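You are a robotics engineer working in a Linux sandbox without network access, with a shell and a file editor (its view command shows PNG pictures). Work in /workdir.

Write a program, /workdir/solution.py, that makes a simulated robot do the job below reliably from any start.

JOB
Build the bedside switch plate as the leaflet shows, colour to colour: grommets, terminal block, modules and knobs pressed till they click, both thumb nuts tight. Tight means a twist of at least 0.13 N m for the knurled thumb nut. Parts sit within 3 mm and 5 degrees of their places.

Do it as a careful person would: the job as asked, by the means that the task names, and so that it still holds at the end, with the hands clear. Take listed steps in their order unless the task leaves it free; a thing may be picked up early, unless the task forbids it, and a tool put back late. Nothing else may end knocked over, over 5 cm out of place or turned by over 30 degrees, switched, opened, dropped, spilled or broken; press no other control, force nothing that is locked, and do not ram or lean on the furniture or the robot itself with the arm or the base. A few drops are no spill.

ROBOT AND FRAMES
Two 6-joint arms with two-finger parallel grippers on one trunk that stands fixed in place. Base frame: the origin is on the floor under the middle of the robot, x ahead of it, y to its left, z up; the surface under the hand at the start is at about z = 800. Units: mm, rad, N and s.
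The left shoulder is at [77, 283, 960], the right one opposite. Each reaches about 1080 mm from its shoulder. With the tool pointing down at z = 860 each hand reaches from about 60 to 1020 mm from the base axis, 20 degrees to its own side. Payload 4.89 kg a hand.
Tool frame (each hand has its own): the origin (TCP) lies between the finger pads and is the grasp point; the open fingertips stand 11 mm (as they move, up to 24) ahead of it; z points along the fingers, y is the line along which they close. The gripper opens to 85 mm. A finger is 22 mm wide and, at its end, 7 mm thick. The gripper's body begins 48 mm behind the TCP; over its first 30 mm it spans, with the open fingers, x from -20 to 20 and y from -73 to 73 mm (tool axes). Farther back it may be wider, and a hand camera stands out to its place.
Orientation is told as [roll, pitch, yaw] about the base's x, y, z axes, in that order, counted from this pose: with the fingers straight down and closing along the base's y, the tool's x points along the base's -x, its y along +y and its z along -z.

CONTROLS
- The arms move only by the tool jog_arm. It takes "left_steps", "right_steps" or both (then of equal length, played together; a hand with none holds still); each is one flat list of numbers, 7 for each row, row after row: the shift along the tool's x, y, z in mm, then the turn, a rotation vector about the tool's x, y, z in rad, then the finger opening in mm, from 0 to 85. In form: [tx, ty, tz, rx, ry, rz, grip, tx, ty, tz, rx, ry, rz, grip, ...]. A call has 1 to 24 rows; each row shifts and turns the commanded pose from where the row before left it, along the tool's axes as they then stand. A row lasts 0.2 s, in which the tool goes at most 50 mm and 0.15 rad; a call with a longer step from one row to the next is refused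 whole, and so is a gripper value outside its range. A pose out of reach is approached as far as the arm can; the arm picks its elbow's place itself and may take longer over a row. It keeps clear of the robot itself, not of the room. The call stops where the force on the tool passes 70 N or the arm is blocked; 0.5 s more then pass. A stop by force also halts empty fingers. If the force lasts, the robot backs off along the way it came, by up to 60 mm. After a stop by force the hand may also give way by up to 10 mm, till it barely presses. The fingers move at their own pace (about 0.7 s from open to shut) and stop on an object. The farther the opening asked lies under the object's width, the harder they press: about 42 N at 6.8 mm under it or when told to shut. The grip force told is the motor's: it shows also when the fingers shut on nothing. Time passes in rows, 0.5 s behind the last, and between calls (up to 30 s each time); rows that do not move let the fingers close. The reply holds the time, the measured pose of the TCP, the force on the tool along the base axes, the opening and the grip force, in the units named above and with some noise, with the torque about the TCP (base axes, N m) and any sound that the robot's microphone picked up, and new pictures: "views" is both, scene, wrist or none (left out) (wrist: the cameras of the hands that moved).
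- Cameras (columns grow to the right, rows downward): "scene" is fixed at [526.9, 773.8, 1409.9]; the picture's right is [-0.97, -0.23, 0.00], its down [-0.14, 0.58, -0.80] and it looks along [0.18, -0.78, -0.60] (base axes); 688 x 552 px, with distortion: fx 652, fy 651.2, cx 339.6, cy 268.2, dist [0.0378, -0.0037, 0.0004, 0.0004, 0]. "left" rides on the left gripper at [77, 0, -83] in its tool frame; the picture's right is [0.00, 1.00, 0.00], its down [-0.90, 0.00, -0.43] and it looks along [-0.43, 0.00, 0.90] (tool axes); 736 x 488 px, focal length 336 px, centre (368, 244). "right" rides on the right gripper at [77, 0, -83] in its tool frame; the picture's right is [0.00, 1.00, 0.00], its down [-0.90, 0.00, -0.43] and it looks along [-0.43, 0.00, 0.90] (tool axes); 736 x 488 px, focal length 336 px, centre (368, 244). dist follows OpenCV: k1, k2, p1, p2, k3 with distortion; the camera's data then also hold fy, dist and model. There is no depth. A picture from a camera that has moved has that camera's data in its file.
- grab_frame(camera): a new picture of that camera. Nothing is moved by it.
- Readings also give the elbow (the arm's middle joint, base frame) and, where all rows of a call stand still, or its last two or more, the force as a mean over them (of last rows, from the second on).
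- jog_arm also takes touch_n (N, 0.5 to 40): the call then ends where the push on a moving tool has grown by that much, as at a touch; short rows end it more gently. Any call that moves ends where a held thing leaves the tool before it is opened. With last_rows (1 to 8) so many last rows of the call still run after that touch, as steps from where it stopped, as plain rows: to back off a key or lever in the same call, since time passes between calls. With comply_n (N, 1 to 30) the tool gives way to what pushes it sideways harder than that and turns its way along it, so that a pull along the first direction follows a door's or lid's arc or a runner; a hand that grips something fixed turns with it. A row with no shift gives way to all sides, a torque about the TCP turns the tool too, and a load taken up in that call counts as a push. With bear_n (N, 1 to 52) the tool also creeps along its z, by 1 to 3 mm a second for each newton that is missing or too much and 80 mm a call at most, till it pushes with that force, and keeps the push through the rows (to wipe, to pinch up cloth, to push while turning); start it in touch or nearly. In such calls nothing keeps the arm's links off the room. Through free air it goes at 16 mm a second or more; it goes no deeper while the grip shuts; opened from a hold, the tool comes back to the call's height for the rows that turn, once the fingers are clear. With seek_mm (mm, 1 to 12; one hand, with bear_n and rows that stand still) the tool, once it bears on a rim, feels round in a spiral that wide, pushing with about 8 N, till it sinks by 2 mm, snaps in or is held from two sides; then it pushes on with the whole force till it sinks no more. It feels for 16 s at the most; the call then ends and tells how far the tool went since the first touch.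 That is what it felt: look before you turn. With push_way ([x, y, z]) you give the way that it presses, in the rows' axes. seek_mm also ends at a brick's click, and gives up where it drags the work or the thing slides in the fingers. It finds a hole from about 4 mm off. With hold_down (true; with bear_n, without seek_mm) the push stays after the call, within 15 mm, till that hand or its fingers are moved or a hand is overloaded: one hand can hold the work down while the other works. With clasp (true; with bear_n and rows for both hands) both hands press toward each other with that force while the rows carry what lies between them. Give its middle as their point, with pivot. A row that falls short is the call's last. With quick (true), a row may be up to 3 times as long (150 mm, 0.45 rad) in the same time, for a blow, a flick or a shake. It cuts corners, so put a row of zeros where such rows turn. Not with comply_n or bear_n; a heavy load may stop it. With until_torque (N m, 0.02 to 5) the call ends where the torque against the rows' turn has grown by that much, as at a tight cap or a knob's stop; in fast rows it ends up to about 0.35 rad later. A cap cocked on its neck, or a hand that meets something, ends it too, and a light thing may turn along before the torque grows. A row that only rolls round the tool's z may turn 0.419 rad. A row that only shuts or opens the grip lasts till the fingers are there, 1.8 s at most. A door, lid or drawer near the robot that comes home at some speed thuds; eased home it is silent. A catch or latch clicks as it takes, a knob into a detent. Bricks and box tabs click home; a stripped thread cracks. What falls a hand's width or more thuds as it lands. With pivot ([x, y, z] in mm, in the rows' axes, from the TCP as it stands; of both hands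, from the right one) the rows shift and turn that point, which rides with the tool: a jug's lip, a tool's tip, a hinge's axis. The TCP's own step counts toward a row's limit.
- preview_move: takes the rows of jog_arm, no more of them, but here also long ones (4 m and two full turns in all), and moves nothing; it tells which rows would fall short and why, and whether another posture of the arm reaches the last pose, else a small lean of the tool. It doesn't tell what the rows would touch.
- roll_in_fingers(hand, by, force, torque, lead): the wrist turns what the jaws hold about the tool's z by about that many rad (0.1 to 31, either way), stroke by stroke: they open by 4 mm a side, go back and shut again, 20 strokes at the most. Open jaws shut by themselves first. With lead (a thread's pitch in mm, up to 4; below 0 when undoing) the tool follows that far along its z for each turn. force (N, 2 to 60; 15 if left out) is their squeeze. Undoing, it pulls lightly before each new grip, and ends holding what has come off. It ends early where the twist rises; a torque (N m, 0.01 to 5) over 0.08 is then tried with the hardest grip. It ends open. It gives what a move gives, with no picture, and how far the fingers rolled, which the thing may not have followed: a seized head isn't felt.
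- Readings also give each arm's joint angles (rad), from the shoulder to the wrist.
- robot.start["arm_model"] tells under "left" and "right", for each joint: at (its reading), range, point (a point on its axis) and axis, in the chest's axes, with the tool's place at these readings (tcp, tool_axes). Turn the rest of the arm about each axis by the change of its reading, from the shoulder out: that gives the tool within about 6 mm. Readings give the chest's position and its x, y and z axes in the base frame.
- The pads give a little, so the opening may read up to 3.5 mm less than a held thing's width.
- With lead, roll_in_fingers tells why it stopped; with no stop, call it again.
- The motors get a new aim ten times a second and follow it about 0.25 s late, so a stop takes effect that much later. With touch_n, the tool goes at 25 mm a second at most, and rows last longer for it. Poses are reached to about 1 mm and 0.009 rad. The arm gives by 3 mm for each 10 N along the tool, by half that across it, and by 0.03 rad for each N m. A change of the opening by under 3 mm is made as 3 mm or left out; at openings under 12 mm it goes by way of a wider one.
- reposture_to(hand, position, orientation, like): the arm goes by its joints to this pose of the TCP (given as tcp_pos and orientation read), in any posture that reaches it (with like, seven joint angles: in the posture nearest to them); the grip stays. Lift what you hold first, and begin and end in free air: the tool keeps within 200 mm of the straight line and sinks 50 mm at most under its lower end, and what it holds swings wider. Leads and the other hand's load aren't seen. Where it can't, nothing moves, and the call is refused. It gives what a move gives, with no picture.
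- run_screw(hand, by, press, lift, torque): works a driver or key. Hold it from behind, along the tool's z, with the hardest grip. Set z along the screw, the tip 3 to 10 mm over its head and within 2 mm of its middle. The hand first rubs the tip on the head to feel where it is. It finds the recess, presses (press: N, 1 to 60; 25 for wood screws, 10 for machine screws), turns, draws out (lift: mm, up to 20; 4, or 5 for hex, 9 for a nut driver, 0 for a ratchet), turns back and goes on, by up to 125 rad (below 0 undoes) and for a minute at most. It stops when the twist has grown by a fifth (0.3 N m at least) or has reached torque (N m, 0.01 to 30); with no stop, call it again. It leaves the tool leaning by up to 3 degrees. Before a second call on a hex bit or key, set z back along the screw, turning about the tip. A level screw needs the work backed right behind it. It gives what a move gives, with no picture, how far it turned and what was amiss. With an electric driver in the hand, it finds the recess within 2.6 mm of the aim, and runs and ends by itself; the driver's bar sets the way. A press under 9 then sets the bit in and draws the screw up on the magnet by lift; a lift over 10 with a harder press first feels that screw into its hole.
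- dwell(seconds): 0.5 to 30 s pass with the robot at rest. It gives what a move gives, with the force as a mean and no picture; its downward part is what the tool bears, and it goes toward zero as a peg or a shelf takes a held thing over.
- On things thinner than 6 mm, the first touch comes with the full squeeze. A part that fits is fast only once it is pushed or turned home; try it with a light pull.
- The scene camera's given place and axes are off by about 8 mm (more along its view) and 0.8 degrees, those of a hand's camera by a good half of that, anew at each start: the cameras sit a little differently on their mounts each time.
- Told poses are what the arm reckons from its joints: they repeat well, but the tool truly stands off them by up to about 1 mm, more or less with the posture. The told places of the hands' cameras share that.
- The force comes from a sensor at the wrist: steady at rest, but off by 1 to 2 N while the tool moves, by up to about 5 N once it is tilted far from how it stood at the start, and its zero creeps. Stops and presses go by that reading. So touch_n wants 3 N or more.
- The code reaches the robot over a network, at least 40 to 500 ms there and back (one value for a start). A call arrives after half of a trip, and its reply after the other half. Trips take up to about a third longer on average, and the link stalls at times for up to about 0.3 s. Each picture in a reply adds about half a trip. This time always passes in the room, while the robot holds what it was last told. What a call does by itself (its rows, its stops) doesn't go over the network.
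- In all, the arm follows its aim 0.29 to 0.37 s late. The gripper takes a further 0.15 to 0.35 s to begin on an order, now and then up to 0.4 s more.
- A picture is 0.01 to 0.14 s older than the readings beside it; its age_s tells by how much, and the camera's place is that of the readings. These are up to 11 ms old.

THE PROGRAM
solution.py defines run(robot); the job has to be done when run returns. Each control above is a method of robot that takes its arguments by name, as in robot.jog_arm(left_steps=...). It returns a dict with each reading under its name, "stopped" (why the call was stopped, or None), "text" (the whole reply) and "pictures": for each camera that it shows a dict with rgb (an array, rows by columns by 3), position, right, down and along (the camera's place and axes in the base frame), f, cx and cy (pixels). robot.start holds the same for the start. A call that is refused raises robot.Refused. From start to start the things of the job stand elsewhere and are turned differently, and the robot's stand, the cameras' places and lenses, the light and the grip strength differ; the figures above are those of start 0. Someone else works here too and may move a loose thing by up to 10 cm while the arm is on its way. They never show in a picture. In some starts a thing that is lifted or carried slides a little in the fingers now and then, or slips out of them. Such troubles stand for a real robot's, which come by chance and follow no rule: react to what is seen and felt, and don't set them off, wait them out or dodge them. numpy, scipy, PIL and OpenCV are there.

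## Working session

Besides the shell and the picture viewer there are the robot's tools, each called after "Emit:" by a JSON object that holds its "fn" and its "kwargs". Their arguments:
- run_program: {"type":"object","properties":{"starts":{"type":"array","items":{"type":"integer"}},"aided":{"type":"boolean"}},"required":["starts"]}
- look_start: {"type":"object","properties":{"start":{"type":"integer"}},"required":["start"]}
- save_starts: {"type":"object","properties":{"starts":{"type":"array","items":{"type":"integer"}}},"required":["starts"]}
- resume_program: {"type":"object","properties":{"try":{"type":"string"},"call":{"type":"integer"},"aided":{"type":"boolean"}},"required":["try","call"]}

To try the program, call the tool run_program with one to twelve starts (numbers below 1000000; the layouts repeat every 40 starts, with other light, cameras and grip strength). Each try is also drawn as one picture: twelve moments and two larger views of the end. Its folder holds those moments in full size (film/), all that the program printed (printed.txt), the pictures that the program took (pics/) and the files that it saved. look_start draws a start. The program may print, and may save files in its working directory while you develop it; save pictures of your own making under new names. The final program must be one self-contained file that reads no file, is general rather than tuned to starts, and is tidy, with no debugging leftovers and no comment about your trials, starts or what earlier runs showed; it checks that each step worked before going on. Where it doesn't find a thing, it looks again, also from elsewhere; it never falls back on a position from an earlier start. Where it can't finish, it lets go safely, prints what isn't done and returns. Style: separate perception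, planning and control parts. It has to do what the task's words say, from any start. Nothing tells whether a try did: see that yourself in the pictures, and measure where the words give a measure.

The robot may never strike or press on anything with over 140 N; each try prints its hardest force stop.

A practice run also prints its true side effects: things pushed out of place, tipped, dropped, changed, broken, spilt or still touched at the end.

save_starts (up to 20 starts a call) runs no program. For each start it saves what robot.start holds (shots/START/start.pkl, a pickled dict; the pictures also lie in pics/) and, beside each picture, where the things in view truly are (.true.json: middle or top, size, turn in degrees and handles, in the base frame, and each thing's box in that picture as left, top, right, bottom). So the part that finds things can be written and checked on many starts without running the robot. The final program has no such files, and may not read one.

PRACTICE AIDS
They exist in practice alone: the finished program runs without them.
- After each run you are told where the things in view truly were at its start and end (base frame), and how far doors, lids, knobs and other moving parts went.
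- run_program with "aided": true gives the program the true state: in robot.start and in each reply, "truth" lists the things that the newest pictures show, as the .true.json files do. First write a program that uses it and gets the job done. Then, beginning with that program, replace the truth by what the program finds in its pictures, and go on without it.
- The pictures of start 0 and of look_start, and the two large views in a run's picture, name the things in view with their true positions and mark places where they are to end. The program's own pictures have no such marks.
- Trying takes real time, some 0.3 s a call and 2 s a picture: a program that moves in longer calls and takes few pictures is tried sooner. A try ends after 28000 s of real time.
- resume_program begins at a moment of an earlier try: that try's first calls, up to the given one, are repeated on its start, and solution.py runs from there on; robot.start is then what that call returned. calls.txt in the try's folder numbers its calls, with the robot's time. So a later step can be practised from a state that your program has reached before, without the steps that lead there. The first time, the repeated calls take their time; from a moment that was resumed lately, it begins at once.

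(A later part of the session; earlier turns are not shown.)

View /workdir/pics/m.png

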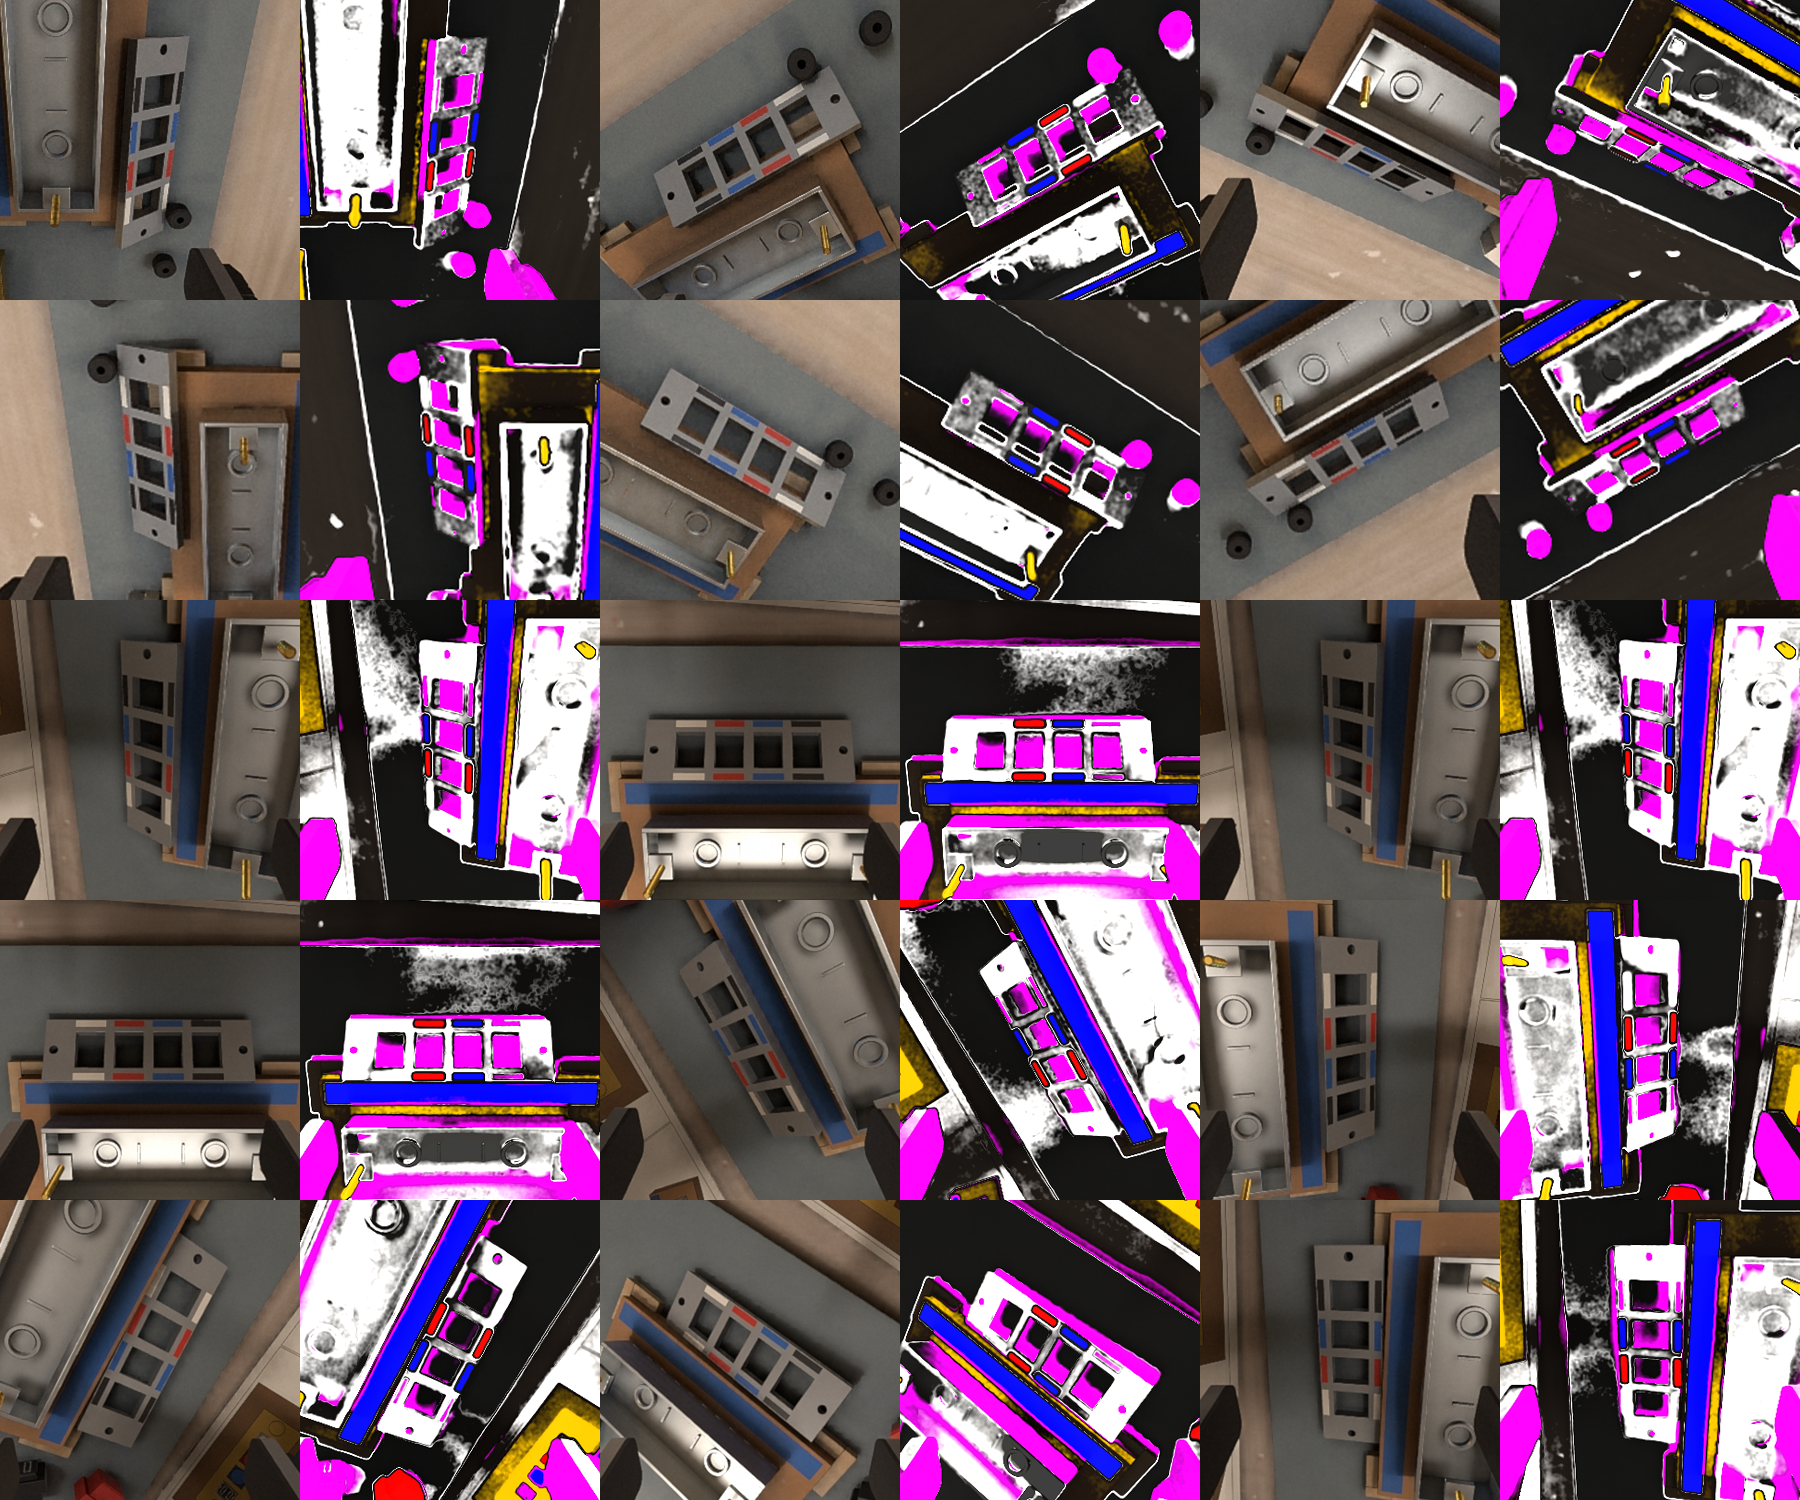

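```bash
cd /workdir; ls; ls dev; wc -l src/*.py; cat dev/build.sh
```

```text
cases
dev
out.txt
pics
runs
shots
solution.py
src
start0
tab.py
tab.txt
tab2.py
ba.py
base.py
bench.py
bench.sh
build.sh
cal005.pkl
cases.py
dims.py
e1.py
e2.py
e3.py
e4.py
e5.py
e6.py
e7.py
e8.py
e9.py
ed.py
footer.py
frameonly.py
grips.py
h.py
h2.py
hand.py
hook.py
inject.py
ins.py
insstat.py
kin.py
layouts.py
ld.py
lib.py
log.py
mk.sh
mont.py
old
ortho.py
out.sh
perch.py
pic.py
s016.pkl
seated.py
seats.py
show.sh
src_020
src_024
t1.py
t10.py
t11.py
t12.py
t13.py
t14.py
t15.py
t2.py
t20.py
t23.py
t24.py
t3.py
t30.py
t31.py
t32.py
t33.py
t4.py
t5.py
t6.py
t7.py
t8.py
t9.py
tr.py
why.py
   206 src/10_geom.py
   164 src/20_kit.py
   221 src/30_perception.py
   400 src/35_scene.py
   459 src/40_planning.py
   121 src/50_control.py
   438 src/60_job.py
  2009 total
cd /workdir; if [ "$1" = clean ]; then cat src/*.py > solution.py; else cat src/*.py dev/footer.py > solution.py; fi; python3 -c "import solution" && wc -l solution.py
```

```bash
cd /workdir; cat src/10_geom.py src/20_kit.py
```

```text
"""Builds the bedside switch plate with a two-armed robot.

Parts of this file: geometry, the kit, perception, planning, control and the job.
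Units are mm, rad and N; poses are in the robot's base frame unless said otherwise.
"""
import functools
import itertools
import math

import cv2
import numpy as np
from scipy import fft, ndimage
from scipy.spatial.transform import Rotation


# ======================================================================================
# Geometry
# ======================================================================================

def vec(*values):
    return np.array(values, float)


EX, EY, UP = np.eye(3)
SIDES = (1, -1)
TOOL_DOWN = np.diag([-1.0, 1.0, -1.0])


def norm(v):
    return float(np.linalg.norm(v))


def unit(v):
    return v / (np.linalg.norm(v, axis=-1, keepdims=True) + 1e-12)


def turn(rotation_vector):
    return Rotation.from_rotvec(rotation_vector).as_matrix()


def turn_vector(matrix):
    return Rotation.from_matrix(matrix).as_rotvec()


def angle_between(a, b):
    return math.acos(min(1.0, max(-1.0, float(a @ b))))


def turn_onto(a, b):
    """The least turn that takes the unit vector a to b."""
    return turn(unit(np.cross(a, b)) * angle_between(a, b))


def axes_from(z, x):
    """Right-handed axes with the given z and with x as near as can be to the given x."""
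    z = unit(z)
    x = unit(x - z * (x @ z))
    return np.column_stack([x, np.cross(z, x), z])


class Pose:
    """A rigid placement: R holds the axes as columns, p is the origin."""

    def __init__(self, R=None, p=(0, 0, 0)):
        self.R = np.eye(3) if R is None else R
        self.p = np.array(p, float)

    def __matmul__(self, other):
        return Pose(self.R @ other.R, self.R @ other.p + self.p)

    def inverse(self):
        return Pose(self.R.T, -self.R.T @ self.p)

    def place(self, points):
        return np.asarray(points, float) @ self.R.T + self.p

    def local(self, points):
        return (np.asarray(points, float) - self.p) @ self.R

    def shifted(self, shift):
        return Pose(self.R, self.p + shift)

    def turned(self, rotation_vector, about):
        R = turn(rotation_vector)
        return Pose(R @ self.R, R @ (self.p - about) + about)

    def toward(self, other, share):
        return Pose(turn(turn_vector(other.R @ self.R.T) * share) @ self.R, self.p + (other.p - self.p) * share)

    def angle_to(self, other):
        return math.acos(min(1.0, max(-1.0, (np.sum(self.R * other.R) - 1) / 2)))

    @property
    def z(self):
        return self.R[:, 2]


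class Solids:
    """Boxes and cylinders, stacked so that many points are tested against them at once."""

    def __init__(self, axes=(), middles=(), halves=(), rounds=()):
        self.axes = np.reshape(axes, (-1, 3, 3))
        self.middles = np.reshape(middles, (-1, 3))
        self.halves = np.reshape(halves, (-1, 3))
        self.rounds = np.array(rounds, bool)

    def __add__(self, other):
        return Solids(*map(np.concatenate, zip(self._arrays(), other._arrays())))

    def _arrays(self):
        return self.axes, self.middles, self.halves, self.rounds

    def _local(self, points):
        return (points[None] - self.middles[:, None]) @ self.axes

    def at(self, pose):
        return Solids(pose.R @ self.axes, pose.place(self.middles), self.halves, self.rounds)

    def grown(self, margin):
        return Solids(self.axes, self.middles, self.halves + margin, self.rounds)

    def _chosen(self, keep):
        return Solids(*(array[keep] for array in self._arrays()))

    def near(self, point, radius):
        return self._chosen(self._distances(point[None])[:, 0] < radius)

    def over(self, height):
        """Those that reach higher than this."""
        return self._chosen(self.middles[:, 2] + (np.abs(self.axes[:, 2]) * self.halves).sum(1) > height)

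    def _distances(self, points):
        local = self._local(points)
        over = np.abs(local) - self.halves[:, None]
        radial = np.hypot(local[self.rounds, :, 0], local[self.rounds, :, 1])
        over[self.rounds, :, 0] = radial - self.halves[self.rounds, :1]
        over[self.rounds, :, 1] = -np.inf
        return np.linalg.norm(np.maximum(over, 0), axis=2) + np.minimum(over.max(2), 0)

    def distance(self, points):
        """Each point's distance from the nearest solid; below zero inside one."""
        return self._distances(points).min(0, initial=np.inf)

    def top(self, points):
        """The height of the highest of these upright solids over or under each point."""
        tops = np.zeros(points.shape[:-1])
        for axes, middle, half in zip(self.axes, self.middles, self.halves):
            covers = (np.abs((points - middle) @ axes[:, :2]) < half[:2]).all(-1)
            tops = np.maximum(tops, covers * (middle[2] + half[2]))
        return tops

    def corners(self):
        """For each solid, points whose hull it is."""
        box = vec(*itertools.product(SIDES, repeat=3))
        prism = vec(*((math.cos(a), math.sin(a), z) for a in np.arange(16) * math.pi / 8 for z in SIDES))
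        return [middle + ((prism if is_round else box) * half) @ axes.T
                for axes, middle, half, is_round in zip(*self._arrays())]

    def hide(self, points, eye):
        """Which points have a solid between them and the eye."""
        start = self._local(points)
        ray = unit(self._local(eye[None]) - start) + 1e-9
        low, high = (-self.halves[:, None] - start) / ray, (self.halves[:, None] - start) / ray
        enter, leave = np.minimum(low, high).max(2), np.maximum(low, high).min(2)
        flat_start, flat_ray = start[self.rounds, :, :2], ray[self.rounds, :, :2]
        a, b = (flat_ray ** 2).sum(2), (flat_start * flat_ray).sum(2)
        c = (flat_start ** 2).sum(2) - self.halves[self.rounds, :1] ** 2
        root = np.sqrt(np.maximum(b * b - a * c, 0))
        enter[self.rounds] = np.maximum(enter[self.rounds], (-b - root) / a)
        leave[self.rounds] = np.minimum(leave[self.rounds], (-b + root) / a)
        length = np.linalg.norm(eye - points, axis=1)
        return (np.minimum(leave, length) - np.maximum(enter, 0) > 0.3).any(0)


def span(x, y, z):
    """The box that spans these three ranges."""
    ranges = np.array([x, y, z], float)
    return Solids(np.eye(3), ranges.mean(1), np.abs(np.diff(ranges)) / 2, [False])


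def slab(size_x, size_y, z, x=0, y=0):
    return span((x - size_x / 2, x + size_x / 2), (y - size_y / 2, y + size_y / 2), z)


def drum(diameter, z, x=0, y=0):
    box = slab(diameter, diameter, z, x, y)
    return Solids(box.axes, box.middles, box.halves, [True])


def joined(solids):
    return sum(solids, Solids())


def rectangle(size_x, size_y, z, x=0, y=0):
    """The sides of a level rectangle, as pairs of end points."""
    corners = vec(x, y, z) + vec((1, 1, 0), (-1, 1, 0), (-1, -1, 0), (1, -1, 0)) * (size_x / 2, size_y / 2, 0)
    return list(zip(corners, np.roll(corners, 1, 0)))


def circle(diameter, z, x=0, y=0):
    """A level circle, as short tangents given by their end points."""
    count = max(10, round(1.5 * diameter))
    angles = np.arange(count) * 2 * math.pi / count
    outward = np.column_stack([np.cos(angles), np.sin(angles), 0 * angles])
    points, along = vec(x, y, z) + outward * diameter / 2, np.cross(UP, outward) * 0.1
    return list(zip(points - along, points + along))


# ======================================================================================
# The kit
# ======================================================================================

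class Shape:
    """What a thing looks like: solids with sharp edges, smooth ones, and lines drawn on them."""

    def __init__(self, solids, lines=(), smooth=Solids(), spacing=2.0):
        self.sharp, self.solids, self.spacing = solids, solids + smooth, spacing
        self.low = (self.solids.middles - self.solids.halves).min(0)
        self.high = (self.solids.middles + self.solids.halves).max(0)
        self.middle = (self.low + self.high) / 2
        self.radius = norm(self.high - self.middle)
        lines = list(lines)
        for (x, y, z), (a, b, c), is_round in zip(solids.middles, solids.halves, solids.rounds):
            if is_round:
                lines += circle(2 * a, z - c, x, y) + circle(2 * a, z + c, x, y)
            else:
                bottom, top = rectangle(2 * a, 2 * b, z - c, x, y), rectangle(2 * a, 2 * b, z + c, x, y)
                lines += bottom + top + [(below[0], above[0]) for below, above in zip(bottom, top)]
        self.points, self.tangents = self._sampled(lines)

    def _sampled(self, lines):
        points, tangents = [np.zeros((0, 3))], [np.zeros((0, 3))]
        for a, b in lines:
            count = max(1, int(norm(b - a) / self.spacing))
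            points.append(a + np.outer((np.arange(count) + 0.5) / count, b - a))
            tangents.append(np.tile(unit(b - a), (count, 1)))
        return np.vstack(points), np.vstack(tangents)

    def edges(self, eye):
        """Points and tangents of the edges that the shape does not itself hide from this eye."""
        flanks = []
        for middle, half in zip(self.sharp.middles[self.sharp.rounds], self.sharp.halves[self.sharp.rounds]):
            toward = (eye - middle) * (1, 1, 0)
            if norm(toward) > 1.5 * half[0]:
                for sign in (-1, 1):
                    flank = middle + turn(UP * sign * math.acos(half[0] / norm(toward))) @ unit(toward) * half[0]
                    flanks.append((flank - UP * half[2], flank + UP * half[2]))
        points, tangents = self._sampled(flanks)
        points, tangents = np.vstack([self.points, points]), np.vstack([self.tangents, tangents])
        shown = ~self.solids.hide(points, eye)
        return points[shown], tangents[shown]


class Kind:
    """A kind of part. Its frame has its origin under its middle and lies as the box's when fitted."""

    def __init__(self, name, colour, shape, waist, sunk, entry, rest=0, clicks=False,
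                 host=None, body=None, marks=(), hole=None, keyed=False, web=None):
        self.name, self.colour, self.shape = name, colour, shape
        self.waist = waist                      # the solid that the fingers take
        self.web = web                          # the bar between two windows, which they can take instead
        self.sunk = sunk                        # the height that the fingers leave free to fit it
        self.entry = entry                      # how far over its seat it meets what takes it
        self.rest = rest                        # how far over its seat it rests till it is made fast
        self.clicks = clicks
        self.host = host                        # the loosely fitted part that sets where it goes
        self.body = body or shape.solids        # the solids that have its colour
        self.marks = marks                      # (point, colour) on its top face
        self.hole = hole                        # the height of the end opposite a blind hole
        self.keyed = keyed                      # whether a half turn about z matters
        self.round = bool(waist.rounds[0])
        self.long = shape.radius > 60
        self.corners = np.vstack(shape.solids.corners())

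    def alike(self, a, b):
        """The angle between two sets of axes, for all that can be seen of the part."""
        if self.round:
            return angle_between(a[:, 2], b[:, 2])
        turns = [np.eye(3)] if self.keyed else [np.eye(3), np.diag([-1, -1, 1])]
        return math.acos(min(1, max(max(np.trace(a.T @ b @ half) - 1 for half in turns) / 2, -1)))

    def faces(self):
        """The part's own directions that point up when it rests on level ground."""
        return [UP, EX, -UP] if self.round else [UP, EX, EY, -UP]

    def nearest_face(self, up):
        faces = [UP, -UP, unit(up * (1, 1, 0) + 1e-6 * EX)] if self.round else [*np.eye(3), *-np.eye(3)]
        return max(faces, key=lambda face: face @ up)


# Heights in the back box's frame, whose origin is the middle of its floor; x points to the stripe.
TABLE, BOARD, BASE, RIM, PLATE_TOP, STUD_TOP = -33.0, -21.0, -3.0, 25.0, 49.0, 58.0
STUD_Y, WEB = 68, 7
BOX_HEIGHT = 800 - TABLE
SLOTS = {"white": 42, "red": 14, "blue": -14, "black": -42}

STRIPE = slab(16, 200, (BASE, BASE), x=44.1)
STUDS = joined(drum(4.7, (RIM, STUD_TOP), y=STUD_Y * side) for side in SIDES)
STEEL = slab(56, 160, (BASE, RIM))
CLEATS = joined(span((x * a, x * b), (y * c, y * d), (BOARD, BOARD + 9))
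                for x in SIDES for y in SIDES for a, b, c, d in ((56, 67, 76, 117), (26, 56, 106, 117)))
BACK_BOX = Shape(
    joined([slab(110, 210, (BOARD, BASE)), slab(51, 155, (BASE, 0)), STUDS]
           + [span((25 * side, 28 * side), (-80, 80), (BASE, RIM)) for side in SIDES]
           + [span((-28, 28), (77 * side, 80 * side), (BASE, RIM)) for side in SIDES]
           + [span((-9, 9), (61 * side, 77 * side), (RIM - 3, RIM)) for side in SIDES]
           + [drum(20, (0, 3.5), y=40 * side) for side in SIDES]),
    lines=rectangle(16, 200, BASE, x=44.1) + circle(16, 3.5, y=40) + circle(16, 3.5, y=-40), spacing=4.0)
WORK_BOARD = Shape(slab(280, 720, (TABLE, BOARD), x=10), spacing=10.0)
TABLE_TOP = slab(3000, 3000, (TABLE - 50, TABLE))


def windows(size_x, size_y, z):
    holes = circle(6.3, z, y=STUD_Y) + circle(6.3, z, y=-STUD_Y)
    return holes + [side for y in SLOTS.values() for side in rectangle(size_x, size_y, z, y=y)]


def module_kind(name, colour, top=Solids(), lines=()):
    body = slab(26, 19.2, (0, 15.2)) + slab(33.8, 23.7, (15.2, 26.8)) + slab(22.8, 18.6, (26.8, 31.4))
    return Kind(name, colour, Shape(body + top, lines), slab(34, 24, (15, 27)), sunk=17.5, entry=15, rest=4,
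                clicks=True, host=FRAME, body=body)


def knob_kind(colour):
    side = drum(22, (0, 14.6))
    shape = Shape(side, circle(7, 0), drum(19, (14.6, 16)))
    return Kind(colour + " knob", colour, shape, side, sunk=3.5, entry=11, rest=6.5, clicks=True, host=PLATE, hole=16)


GROMMET = Kind(
    "grommet", "black",
    Shape(drum(18.9, (4.8, 14.3)), circle(16.7, 16) + circle(5.5, 16) + circle(11, 0) + circle(5.5, 0),
          drum(11, (0, 2.4)) + drum(14, (2.4, 4.8)) + drum(16.7, (14.3, 16))),
    drum(19, (4.8, 14.3)), sunk=7.5, entry=5, rest=1, clicks=True)
BLOCK = Kind(
    "terminal block", "green",
    Shape(slab(14, 30, (0, 14.8)), [line for y in (-9, 0, 9) for line in circle(5, 14.8, y=y)]),
    slab(14, 30, (0, 15)), sunk=5.5, entry=7, rest=2, clicks=True,
    marks=[((0, y, 15), "brass") for y in (-9, 0, 9)])
FRAME = Kind(
    "grid frame", "white",
    Shape(slab(45.8, 150, (0, 8)),
          windows(27, 21.1, 8) + windows(27, 21.1, 0)
          + [line for y in SLOTS.values() for side in SIDES for line in rectangle(5, 22, 8, 20 * side, y)[1::2]],
          spacing=3.0),
    slab(46, 150, (0, 8)), sunk=0.3, entry=33, keyed=True, web=slab(27, WEB, (2, 8)),
    body=joined([slab(46, 22, (0, 8), y=64 * side) for side in SIDES] + [slab(46, 7, (4, 8), y=y) for y in (-28, 0, 28)]
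                + [slab(4, 106, (4, 8), x=15.5 * side) for side in SIDES]),
    marks=[((20 * side, SLOTS[colour] + y, 8), colour) for colour in ("red", "blue") for side in SIDES for y in (-5, 5)])
PLATE = Kind(
    "faceplate", "brass",
    Shape(slab(56, 160, (0, 23.6)), windows(24.5, 21, 23.6) + rectangle(50, 154, 0), spacing=3.0),
    slab(56, 160, (0, 23)), sunk=7, entry=21, web=slab(24.5, WEB, (19.6, 23.6)))
NUT = Kind(
    "thumb nut", "brass",
    Shape(drum(18.9, (0, 11.4)), circle(5.5, 0), drum(13, (11.4, 12.9)) + drum(6, (12.9, 14))),
    drum(19, (0, 11.4)), sunk=3.5, entry=9, rest=5, hole=14)
SHAFT = drum(5.7, (31.4, 43.2))
PORTS = [line for side in SIDES for line in rectangle(5.4, 12.6, 31.4, x=4.7 * side)]
MODULES = [module_kind("rocker switch", "white"), module_kind("red dimmer", "red", SHAFT),
           module_kind("blue dimmer", "blue", SHAFT), module_kind("charger", "black", lines=PORTS)]
KNOBS = [knob_kind("red"), knob_kind("blue")]

# The leaflet's steps, in order: what goes where in the box's frame.
LEAFLET = ([(GROMMET, vec(0, 40 * side, 0)) for side in SIDES]
           + [(BLOCK, vec(0, 0, 0)), (FRAME, vec(0, 0, RIM))]
           + [(kind, vec(0, SLOTS[kind.colour], 18)) for kind in MODULES]
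           + [(PLATE, vec(0, 0, RIM))]
           + [(NUT, vec(0, STUD_Y * side, PLATE_TOP)) for side in SIDES]
           + [(kind, vec(0, SLOTS[kind.colour], 51)) for kind in KNOBS])
```

```bash
cd /workdir; cat src/30_perception.py
```

```text
# ======================================================================================
# Perception
# ======================================================================================

CAMERA = Pose(axes_from(vec(-0.43, 0, 0.903), EY), (76.8, 0, -83))     # in the tool frame

# A finger as boxes: half its width, its thickness, and from where to where behind its tip.
FINGER = ((11, 7.5, 6, 0), (11.5, 12, 24, 5), (12, 18, 45, 23), (19.5, 33, 95, 38))


def tip_length(opening):
    """How far the fingertips stand ahead of the TCP; the fingers swing on links."""
    return math.sqrt(57.1 ** 2 - (opening / 2 - 4.9) ** 2) - 33.0


@functools.lru_cache(maxsize=None)
def gripper_solids(opening):
    """The fingers, the palm, the wrist's flange and the block on it opposite the camera."""
    tip, inner = tip_length(opening), opening / 2
    fingers = [span((-half, half), (side * inner, side * (inner + thick)), (tip - back, tip - front))
               for side in SIDES for half, thick, back, front in FINGER]
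    return joined(fingers) + slab(40, 90, (-80, -50)) + slab(76, 76, (-150, -78)) + slab(22, 34, (-120, -77), x=-47)


def ramp(values, zero, one):
    return np.clip((values - zero) / (one - zero), 0, 1)


def fill_hull(image, pixels, value):
    corners = np.round((np.clip(pixels, -5000, 5000) - 0.5) * 8).astype(np.int32)
    cv2.fillConvexPoly(image, cv2.convexHull(corners), value, shift=3)


class Mount:
    """How a hand camera truly sits, seen from where it is told to be, and its colour cast."""

    def __init__(self):
        self.error = Pose()
        self.cast = np.zeros(2)


class View:
    """One picture from a hand camera."""

    def __init__(self, picture, mount, opening):
        self.told = Pose(axes_from(vec(*picture["along"]), vec(*picture["right"])), picture["position"])
        self.mount, self.tool = mount, self.told @ CAMERA.inverse()
        self.focal, self.centre = picture["f"], vec(picture["cx"], picture["cy"])
        self.rgb = np.array(picture["rgb"], np.uint8)
        self.size = vec(*self.rgb.shape[1::-1])
        self.colours = None
        self.gripper = gripper_solids(round(opening)).grown(1.5).at(self.tool)
        tone = cv2.GaussianBlur(16 * np.sqrt(self.rgb.astype(np.float32) + 4), (0, 0), 0.7)
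        dx, dy = (cv2.Scharr(tone, -1, *order, scale=1 / 32) for order in ((1, 0), (0, 1)))
        self.slopes = np.dstack([(dx * dx).mean(2), (dx * dy).mean(2), (dy * dy).mean(2)])
        self.grain = max(0.6, 4 * float(np.median(self.slopes[::4, ::4, 0] + self.slopes[::4, ::4, 2])))

    @property
    def camera(self):
        return self.told @ self.mount.error

    def project(self, points):
        local = self.camera.local(points)
        return local[..., :2] / np.maximum(local[..., 2:], 1) * self.focal + self.centre

    def rays(self, pixels):
        flat = (np.asarray(pixels, float) - self.centre) / self.focal
        return unit(np.concatenate([flat, np.ones_like(flat[..., :1])], -1) @ self.camera.R.T)

    def shows(self, points, others):
        pixels = self.project(points)
        inside = ((pixels > 3) & (pixels < self.size - 4)).all(1)
        return inside & ~(others + self.gripper).hide(points, self.camera.p)

    def read(self, image, pixels):
        """The image's values at a two-dimensional array of pixel places."""
        if not pixels.size:
            return np.zeros(pixels.shape[:2] + image.shape[2:])
        places = (pixels - 0.5).astype(np.float32)
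        return cv2.remap(image, places, None, cv2.INTER_LINEAR, borderMode=cv2.BORDER_REPLICATE)

    def paint(self, image, solids, value):
        for corners in solids.corners():
            if (self.camera.local(corners)[:, 2] > 1).any():
                fill_hull(image, self.project(corners), value)
        return image

    def shades(self):
        """Per pixel, on a log scale: brightness, red against green, and blue against green."""
        level = np.log(cv2.GaussianBlur(self.rgb.astype(np.float32), (0, 0), 1.0) + 6)
        return np.dstack([level.mean(2), level[..., ::2] - level[..., 1:2] - np.float32(self.mount.cast)])

    def sort_colours(self, covered):
        """Notes for each colour of the kit how much each pixel has it; covered hides the ground."""
        shades = self.shades()
        light, red, blue = cv2.split(shades)
        warmth = red - blue
        bare = self.paint((np.hypot(red, blue) < 0.33).astype(np.uint8), covered + self.gripper, 0)[::6, ::6]
        nearest = tuple(ndimage.distance_transform_edt(bare == 0, return_distances=False, return_indices=True))
        width = int(np.clip(130 / 6 * self.focal / max(self.camera.p[2] - 800, 1), 15, 61)) | 1

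        def over_ground(image, scale, offset):
            coarse = cv2.convertScaleAbs(cv2.blur(image, (5, 5))[::6, ::6][nearest] + offset, alpha=scale)
            ground = cv2.medianBlur(coarse, width).astype(np.float32) / scale - offset
            return image - cv2.resize(ground, image.shape[::-1])

        lighter, warmer = over_ground(light, 45, 0), over_ground(cv2.blur(warmth, (3, 3)), 200, 0.5)
        tests = {
            "red": [ramp(red, 0.5, 0.75)],
            "blue": [ramp(blue - red, 0.25, 0.5)],
            "green": [ramp(-red, 0.05, 0.2), ramp(-blue, 0.2, 0.4)],
            "brass": [ramp(-blue, 0.3, 0.5), ramp(red, -0.1, 0.05), ramp(red, 0.6, 0.45)],
            "black": [ramp(-lighter, 0.42, 0.7), ramp(np.hypot(red, blue), 0.4, 0.25)],
            "white": [ramp(warmth, 0.02, 0.06), ramp(warmth, 0.26, 0.2), ramp(lighter, -0.65, -0.45),
                      ramp(np.abs(red + blue), 0.25, 0.15),
                      ramp(np.abs(warmer) / 0.045 + np.maximum(lighter, 0) / 0.25, 0.6, 1.4)],
        }
        self.colours = {name: (255 * np.min(ramps, 0)).astype(np.uint8) for name, ramps in tests.items()}

    def edge_power(self, pixels, normals):
        """The squared slope across the edges with these normals, and how edge-like it is (0 to 1)."""
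        slopes = self.read(self.slopes, pixels)
        x, y = normals[:, :1], normals[:, 1:]
        across = np.maximum(slopes[..., 0] * x * x + 2 * slopes[..., 1] * x * y + slopes[..., 2] * y * y, 0)
        along = np.maximum(slopes[..., 0] + slopes[..., 2] - across, 0)
        return across, across / (across + 4 * along + self.grain)


class Trace:
    """A shape's edges in one view, each with the picture's edges that lie near it."""

    def __init__(self, view, shape, pose, others):
        self.view, self.gap = view, 0.8 * shape.spacing * view.focal / norm(pose.p - view.camera.p)
        points, tangents = shape.edges(pose.local(view.camera.p))
        points, tangents = pose.place(points), tangents @ pose.R.T
        shown = view.shows(points, others)
        self.points = points[shown]
        self.pixels = view.project(self.points)
        along = unit(view.project(self.points + 0.1 * tangents[shown]) - self.pixels)
        self.normals = np.column_stack([-along[:, 1], along[:, 0]])

    def peaks(self, reach, shift=0):
        """Offsets along the normals and strengths of the picture's edges within reach."""
        steps = np.arange(-math.ceil(reach) - 1, math.ceil(reach) + 2)
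        places = (self.pixels + shift)[:, None] + self.normals[:, None] * steps[:, None]
        power, strength = self.view.edge_power(places, self.normals)
        level = np.log(power + 1e-3)
        before, here, after = level[:, :-2], level[:, 1:-1], level[:, 2:]
        is_peak = (here > before) & (here >= after)
        fraction = np.where(is_peak, (after - before) / (4 * here - 2 * before - 2 * after + 1e-6), 0)
        return steps[1:-1] + fraction + (self.normals * shift).sum(1)[:, None], strength[:, 1:-1] * is_peak

    def best_shift(self, reach):
        """The shift in the picture, within reach, that lays the most edges on edges."""
        steps = np.arange(-reach, reach + 0.1, 1.0)
        shifts = np.stack(np.meshgrid(steps, steps), -1).reshape(-1, 2)
        strength = self.view.edge_power(self.pixels[:, None] + shifts, self.normals)[1]
        return shifts[strength.sum(0).argmax()]

    def sensitivity(self, about):
        """Pixels along each normal for a shift and a turn of the shape, and of the camera."""
        camera = self.view.camera
        local = camera.local(self.points)
        inward = -(self.normals * local[:, :2]).sum(1) / local[:, 2]
        seen = np.column_stack([self.normals, inward]) * self.view.focal / local[:, 2:]
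        world = seen @ camera.R.T
        return np.hstack([world, np.cross(self.points - about, world), -seen, -np.cross(local, seen)])

    def support(self):
        offsets, strengths = self.peaks(2)
        return (strengths * np.exp(-0.5 * (offsets / 0.9) ** 2)).max(1)

    def distinct(self):
        """One point for each small square of the picture, so that edges which coincide count once."""
        return np.unique(np.floor(self.pixels / self.gap) @ (1, 1000), return_index=True)[1]


def belief(shift, tilt, axes=np.eye(3), pivot=np.zeros(3)):
    """The weight of a guess at a pose, from its spreads in mm and rad along and about the axes.

    The spreads hold for the pivot, which is given from the shape's middle.
    """
    both = np.kron(np.eye(2), axes)
    both[3:, :3] = np.cross(pivot, axes.T).T
    return both @ np.diag(1 / np.hstack([np.ones(3) * shift, np.ones(3) * tilt]) ** 2) @ both.T


def fit(shape, guess, weight, views, others, reaches=(5, 3, 2), search=0, mount=None, start=None):
    """Moves a shape from a guess till its edges lie on those in the views.

    With search, each view is first matched by a shift of up to so many pixels.
    With mount, that camera's error is solved for as well.
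    """
    pose, anchor = start or guess, guess.place(shape.middle)
    size = 12 if mount else 6
    prior = np.zeros((12, 12))
    prior[:6, :6], prior[6:, 6:] = weight, belief(5, 0.01)
    prior = prior[:size, :size]
    for reach in reaches:
        about = pose.place(shape.middle)
        traces = [trace for trace in (Trace(view, shape, pose, others) for view in views) if len(trace.points) > 5]
        if not traces:
            break
        shifts = [trace.best_shift(search) if search else np.zeros(2) for trace in traces]
        offsets, strengths = map(np.vstack, zip(*(trace.peaks(reach, shift) for trace, shift in zip(traces, shifts))))
        rows = np.vstack([trace.sensitivity(about) for trace in traces])[:, :size]
        expected = np.hstack([trace.normals @ shift for trace, shift in zip(traces, shifts)])
        strayed = np.hstack([about - anchor, turn_vector(pose.R @ guess.R.T)]
                            + ([mount.error.p, turn_vector(mount.error.R)] if mount else []))
        for spread in np.geomspace(0.6 * reach, max(0.25 * reach, 0.6), 5):
            pull = strengths * np.exp(-0.5 * ((offsets - expected[:, None]) / spread) ** 2)
            share = pull / (pull.sum(1, keepdims=True) + 0.15)
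            step = np.linalg.solve(rows.T @ (rows * share.sum(1)[:, None]) + prior,
                                   rows.T @ (share * offsets).sum(1) - prior @ strayed)
            expected = rows @ step
        pose, search = pose.turned(step[3:6], about).shifted(step[:3]), 0
        if mount:
            mount.error = mount.error @ Pose(turn(step[9:]), step[6:9])
    return pose
```

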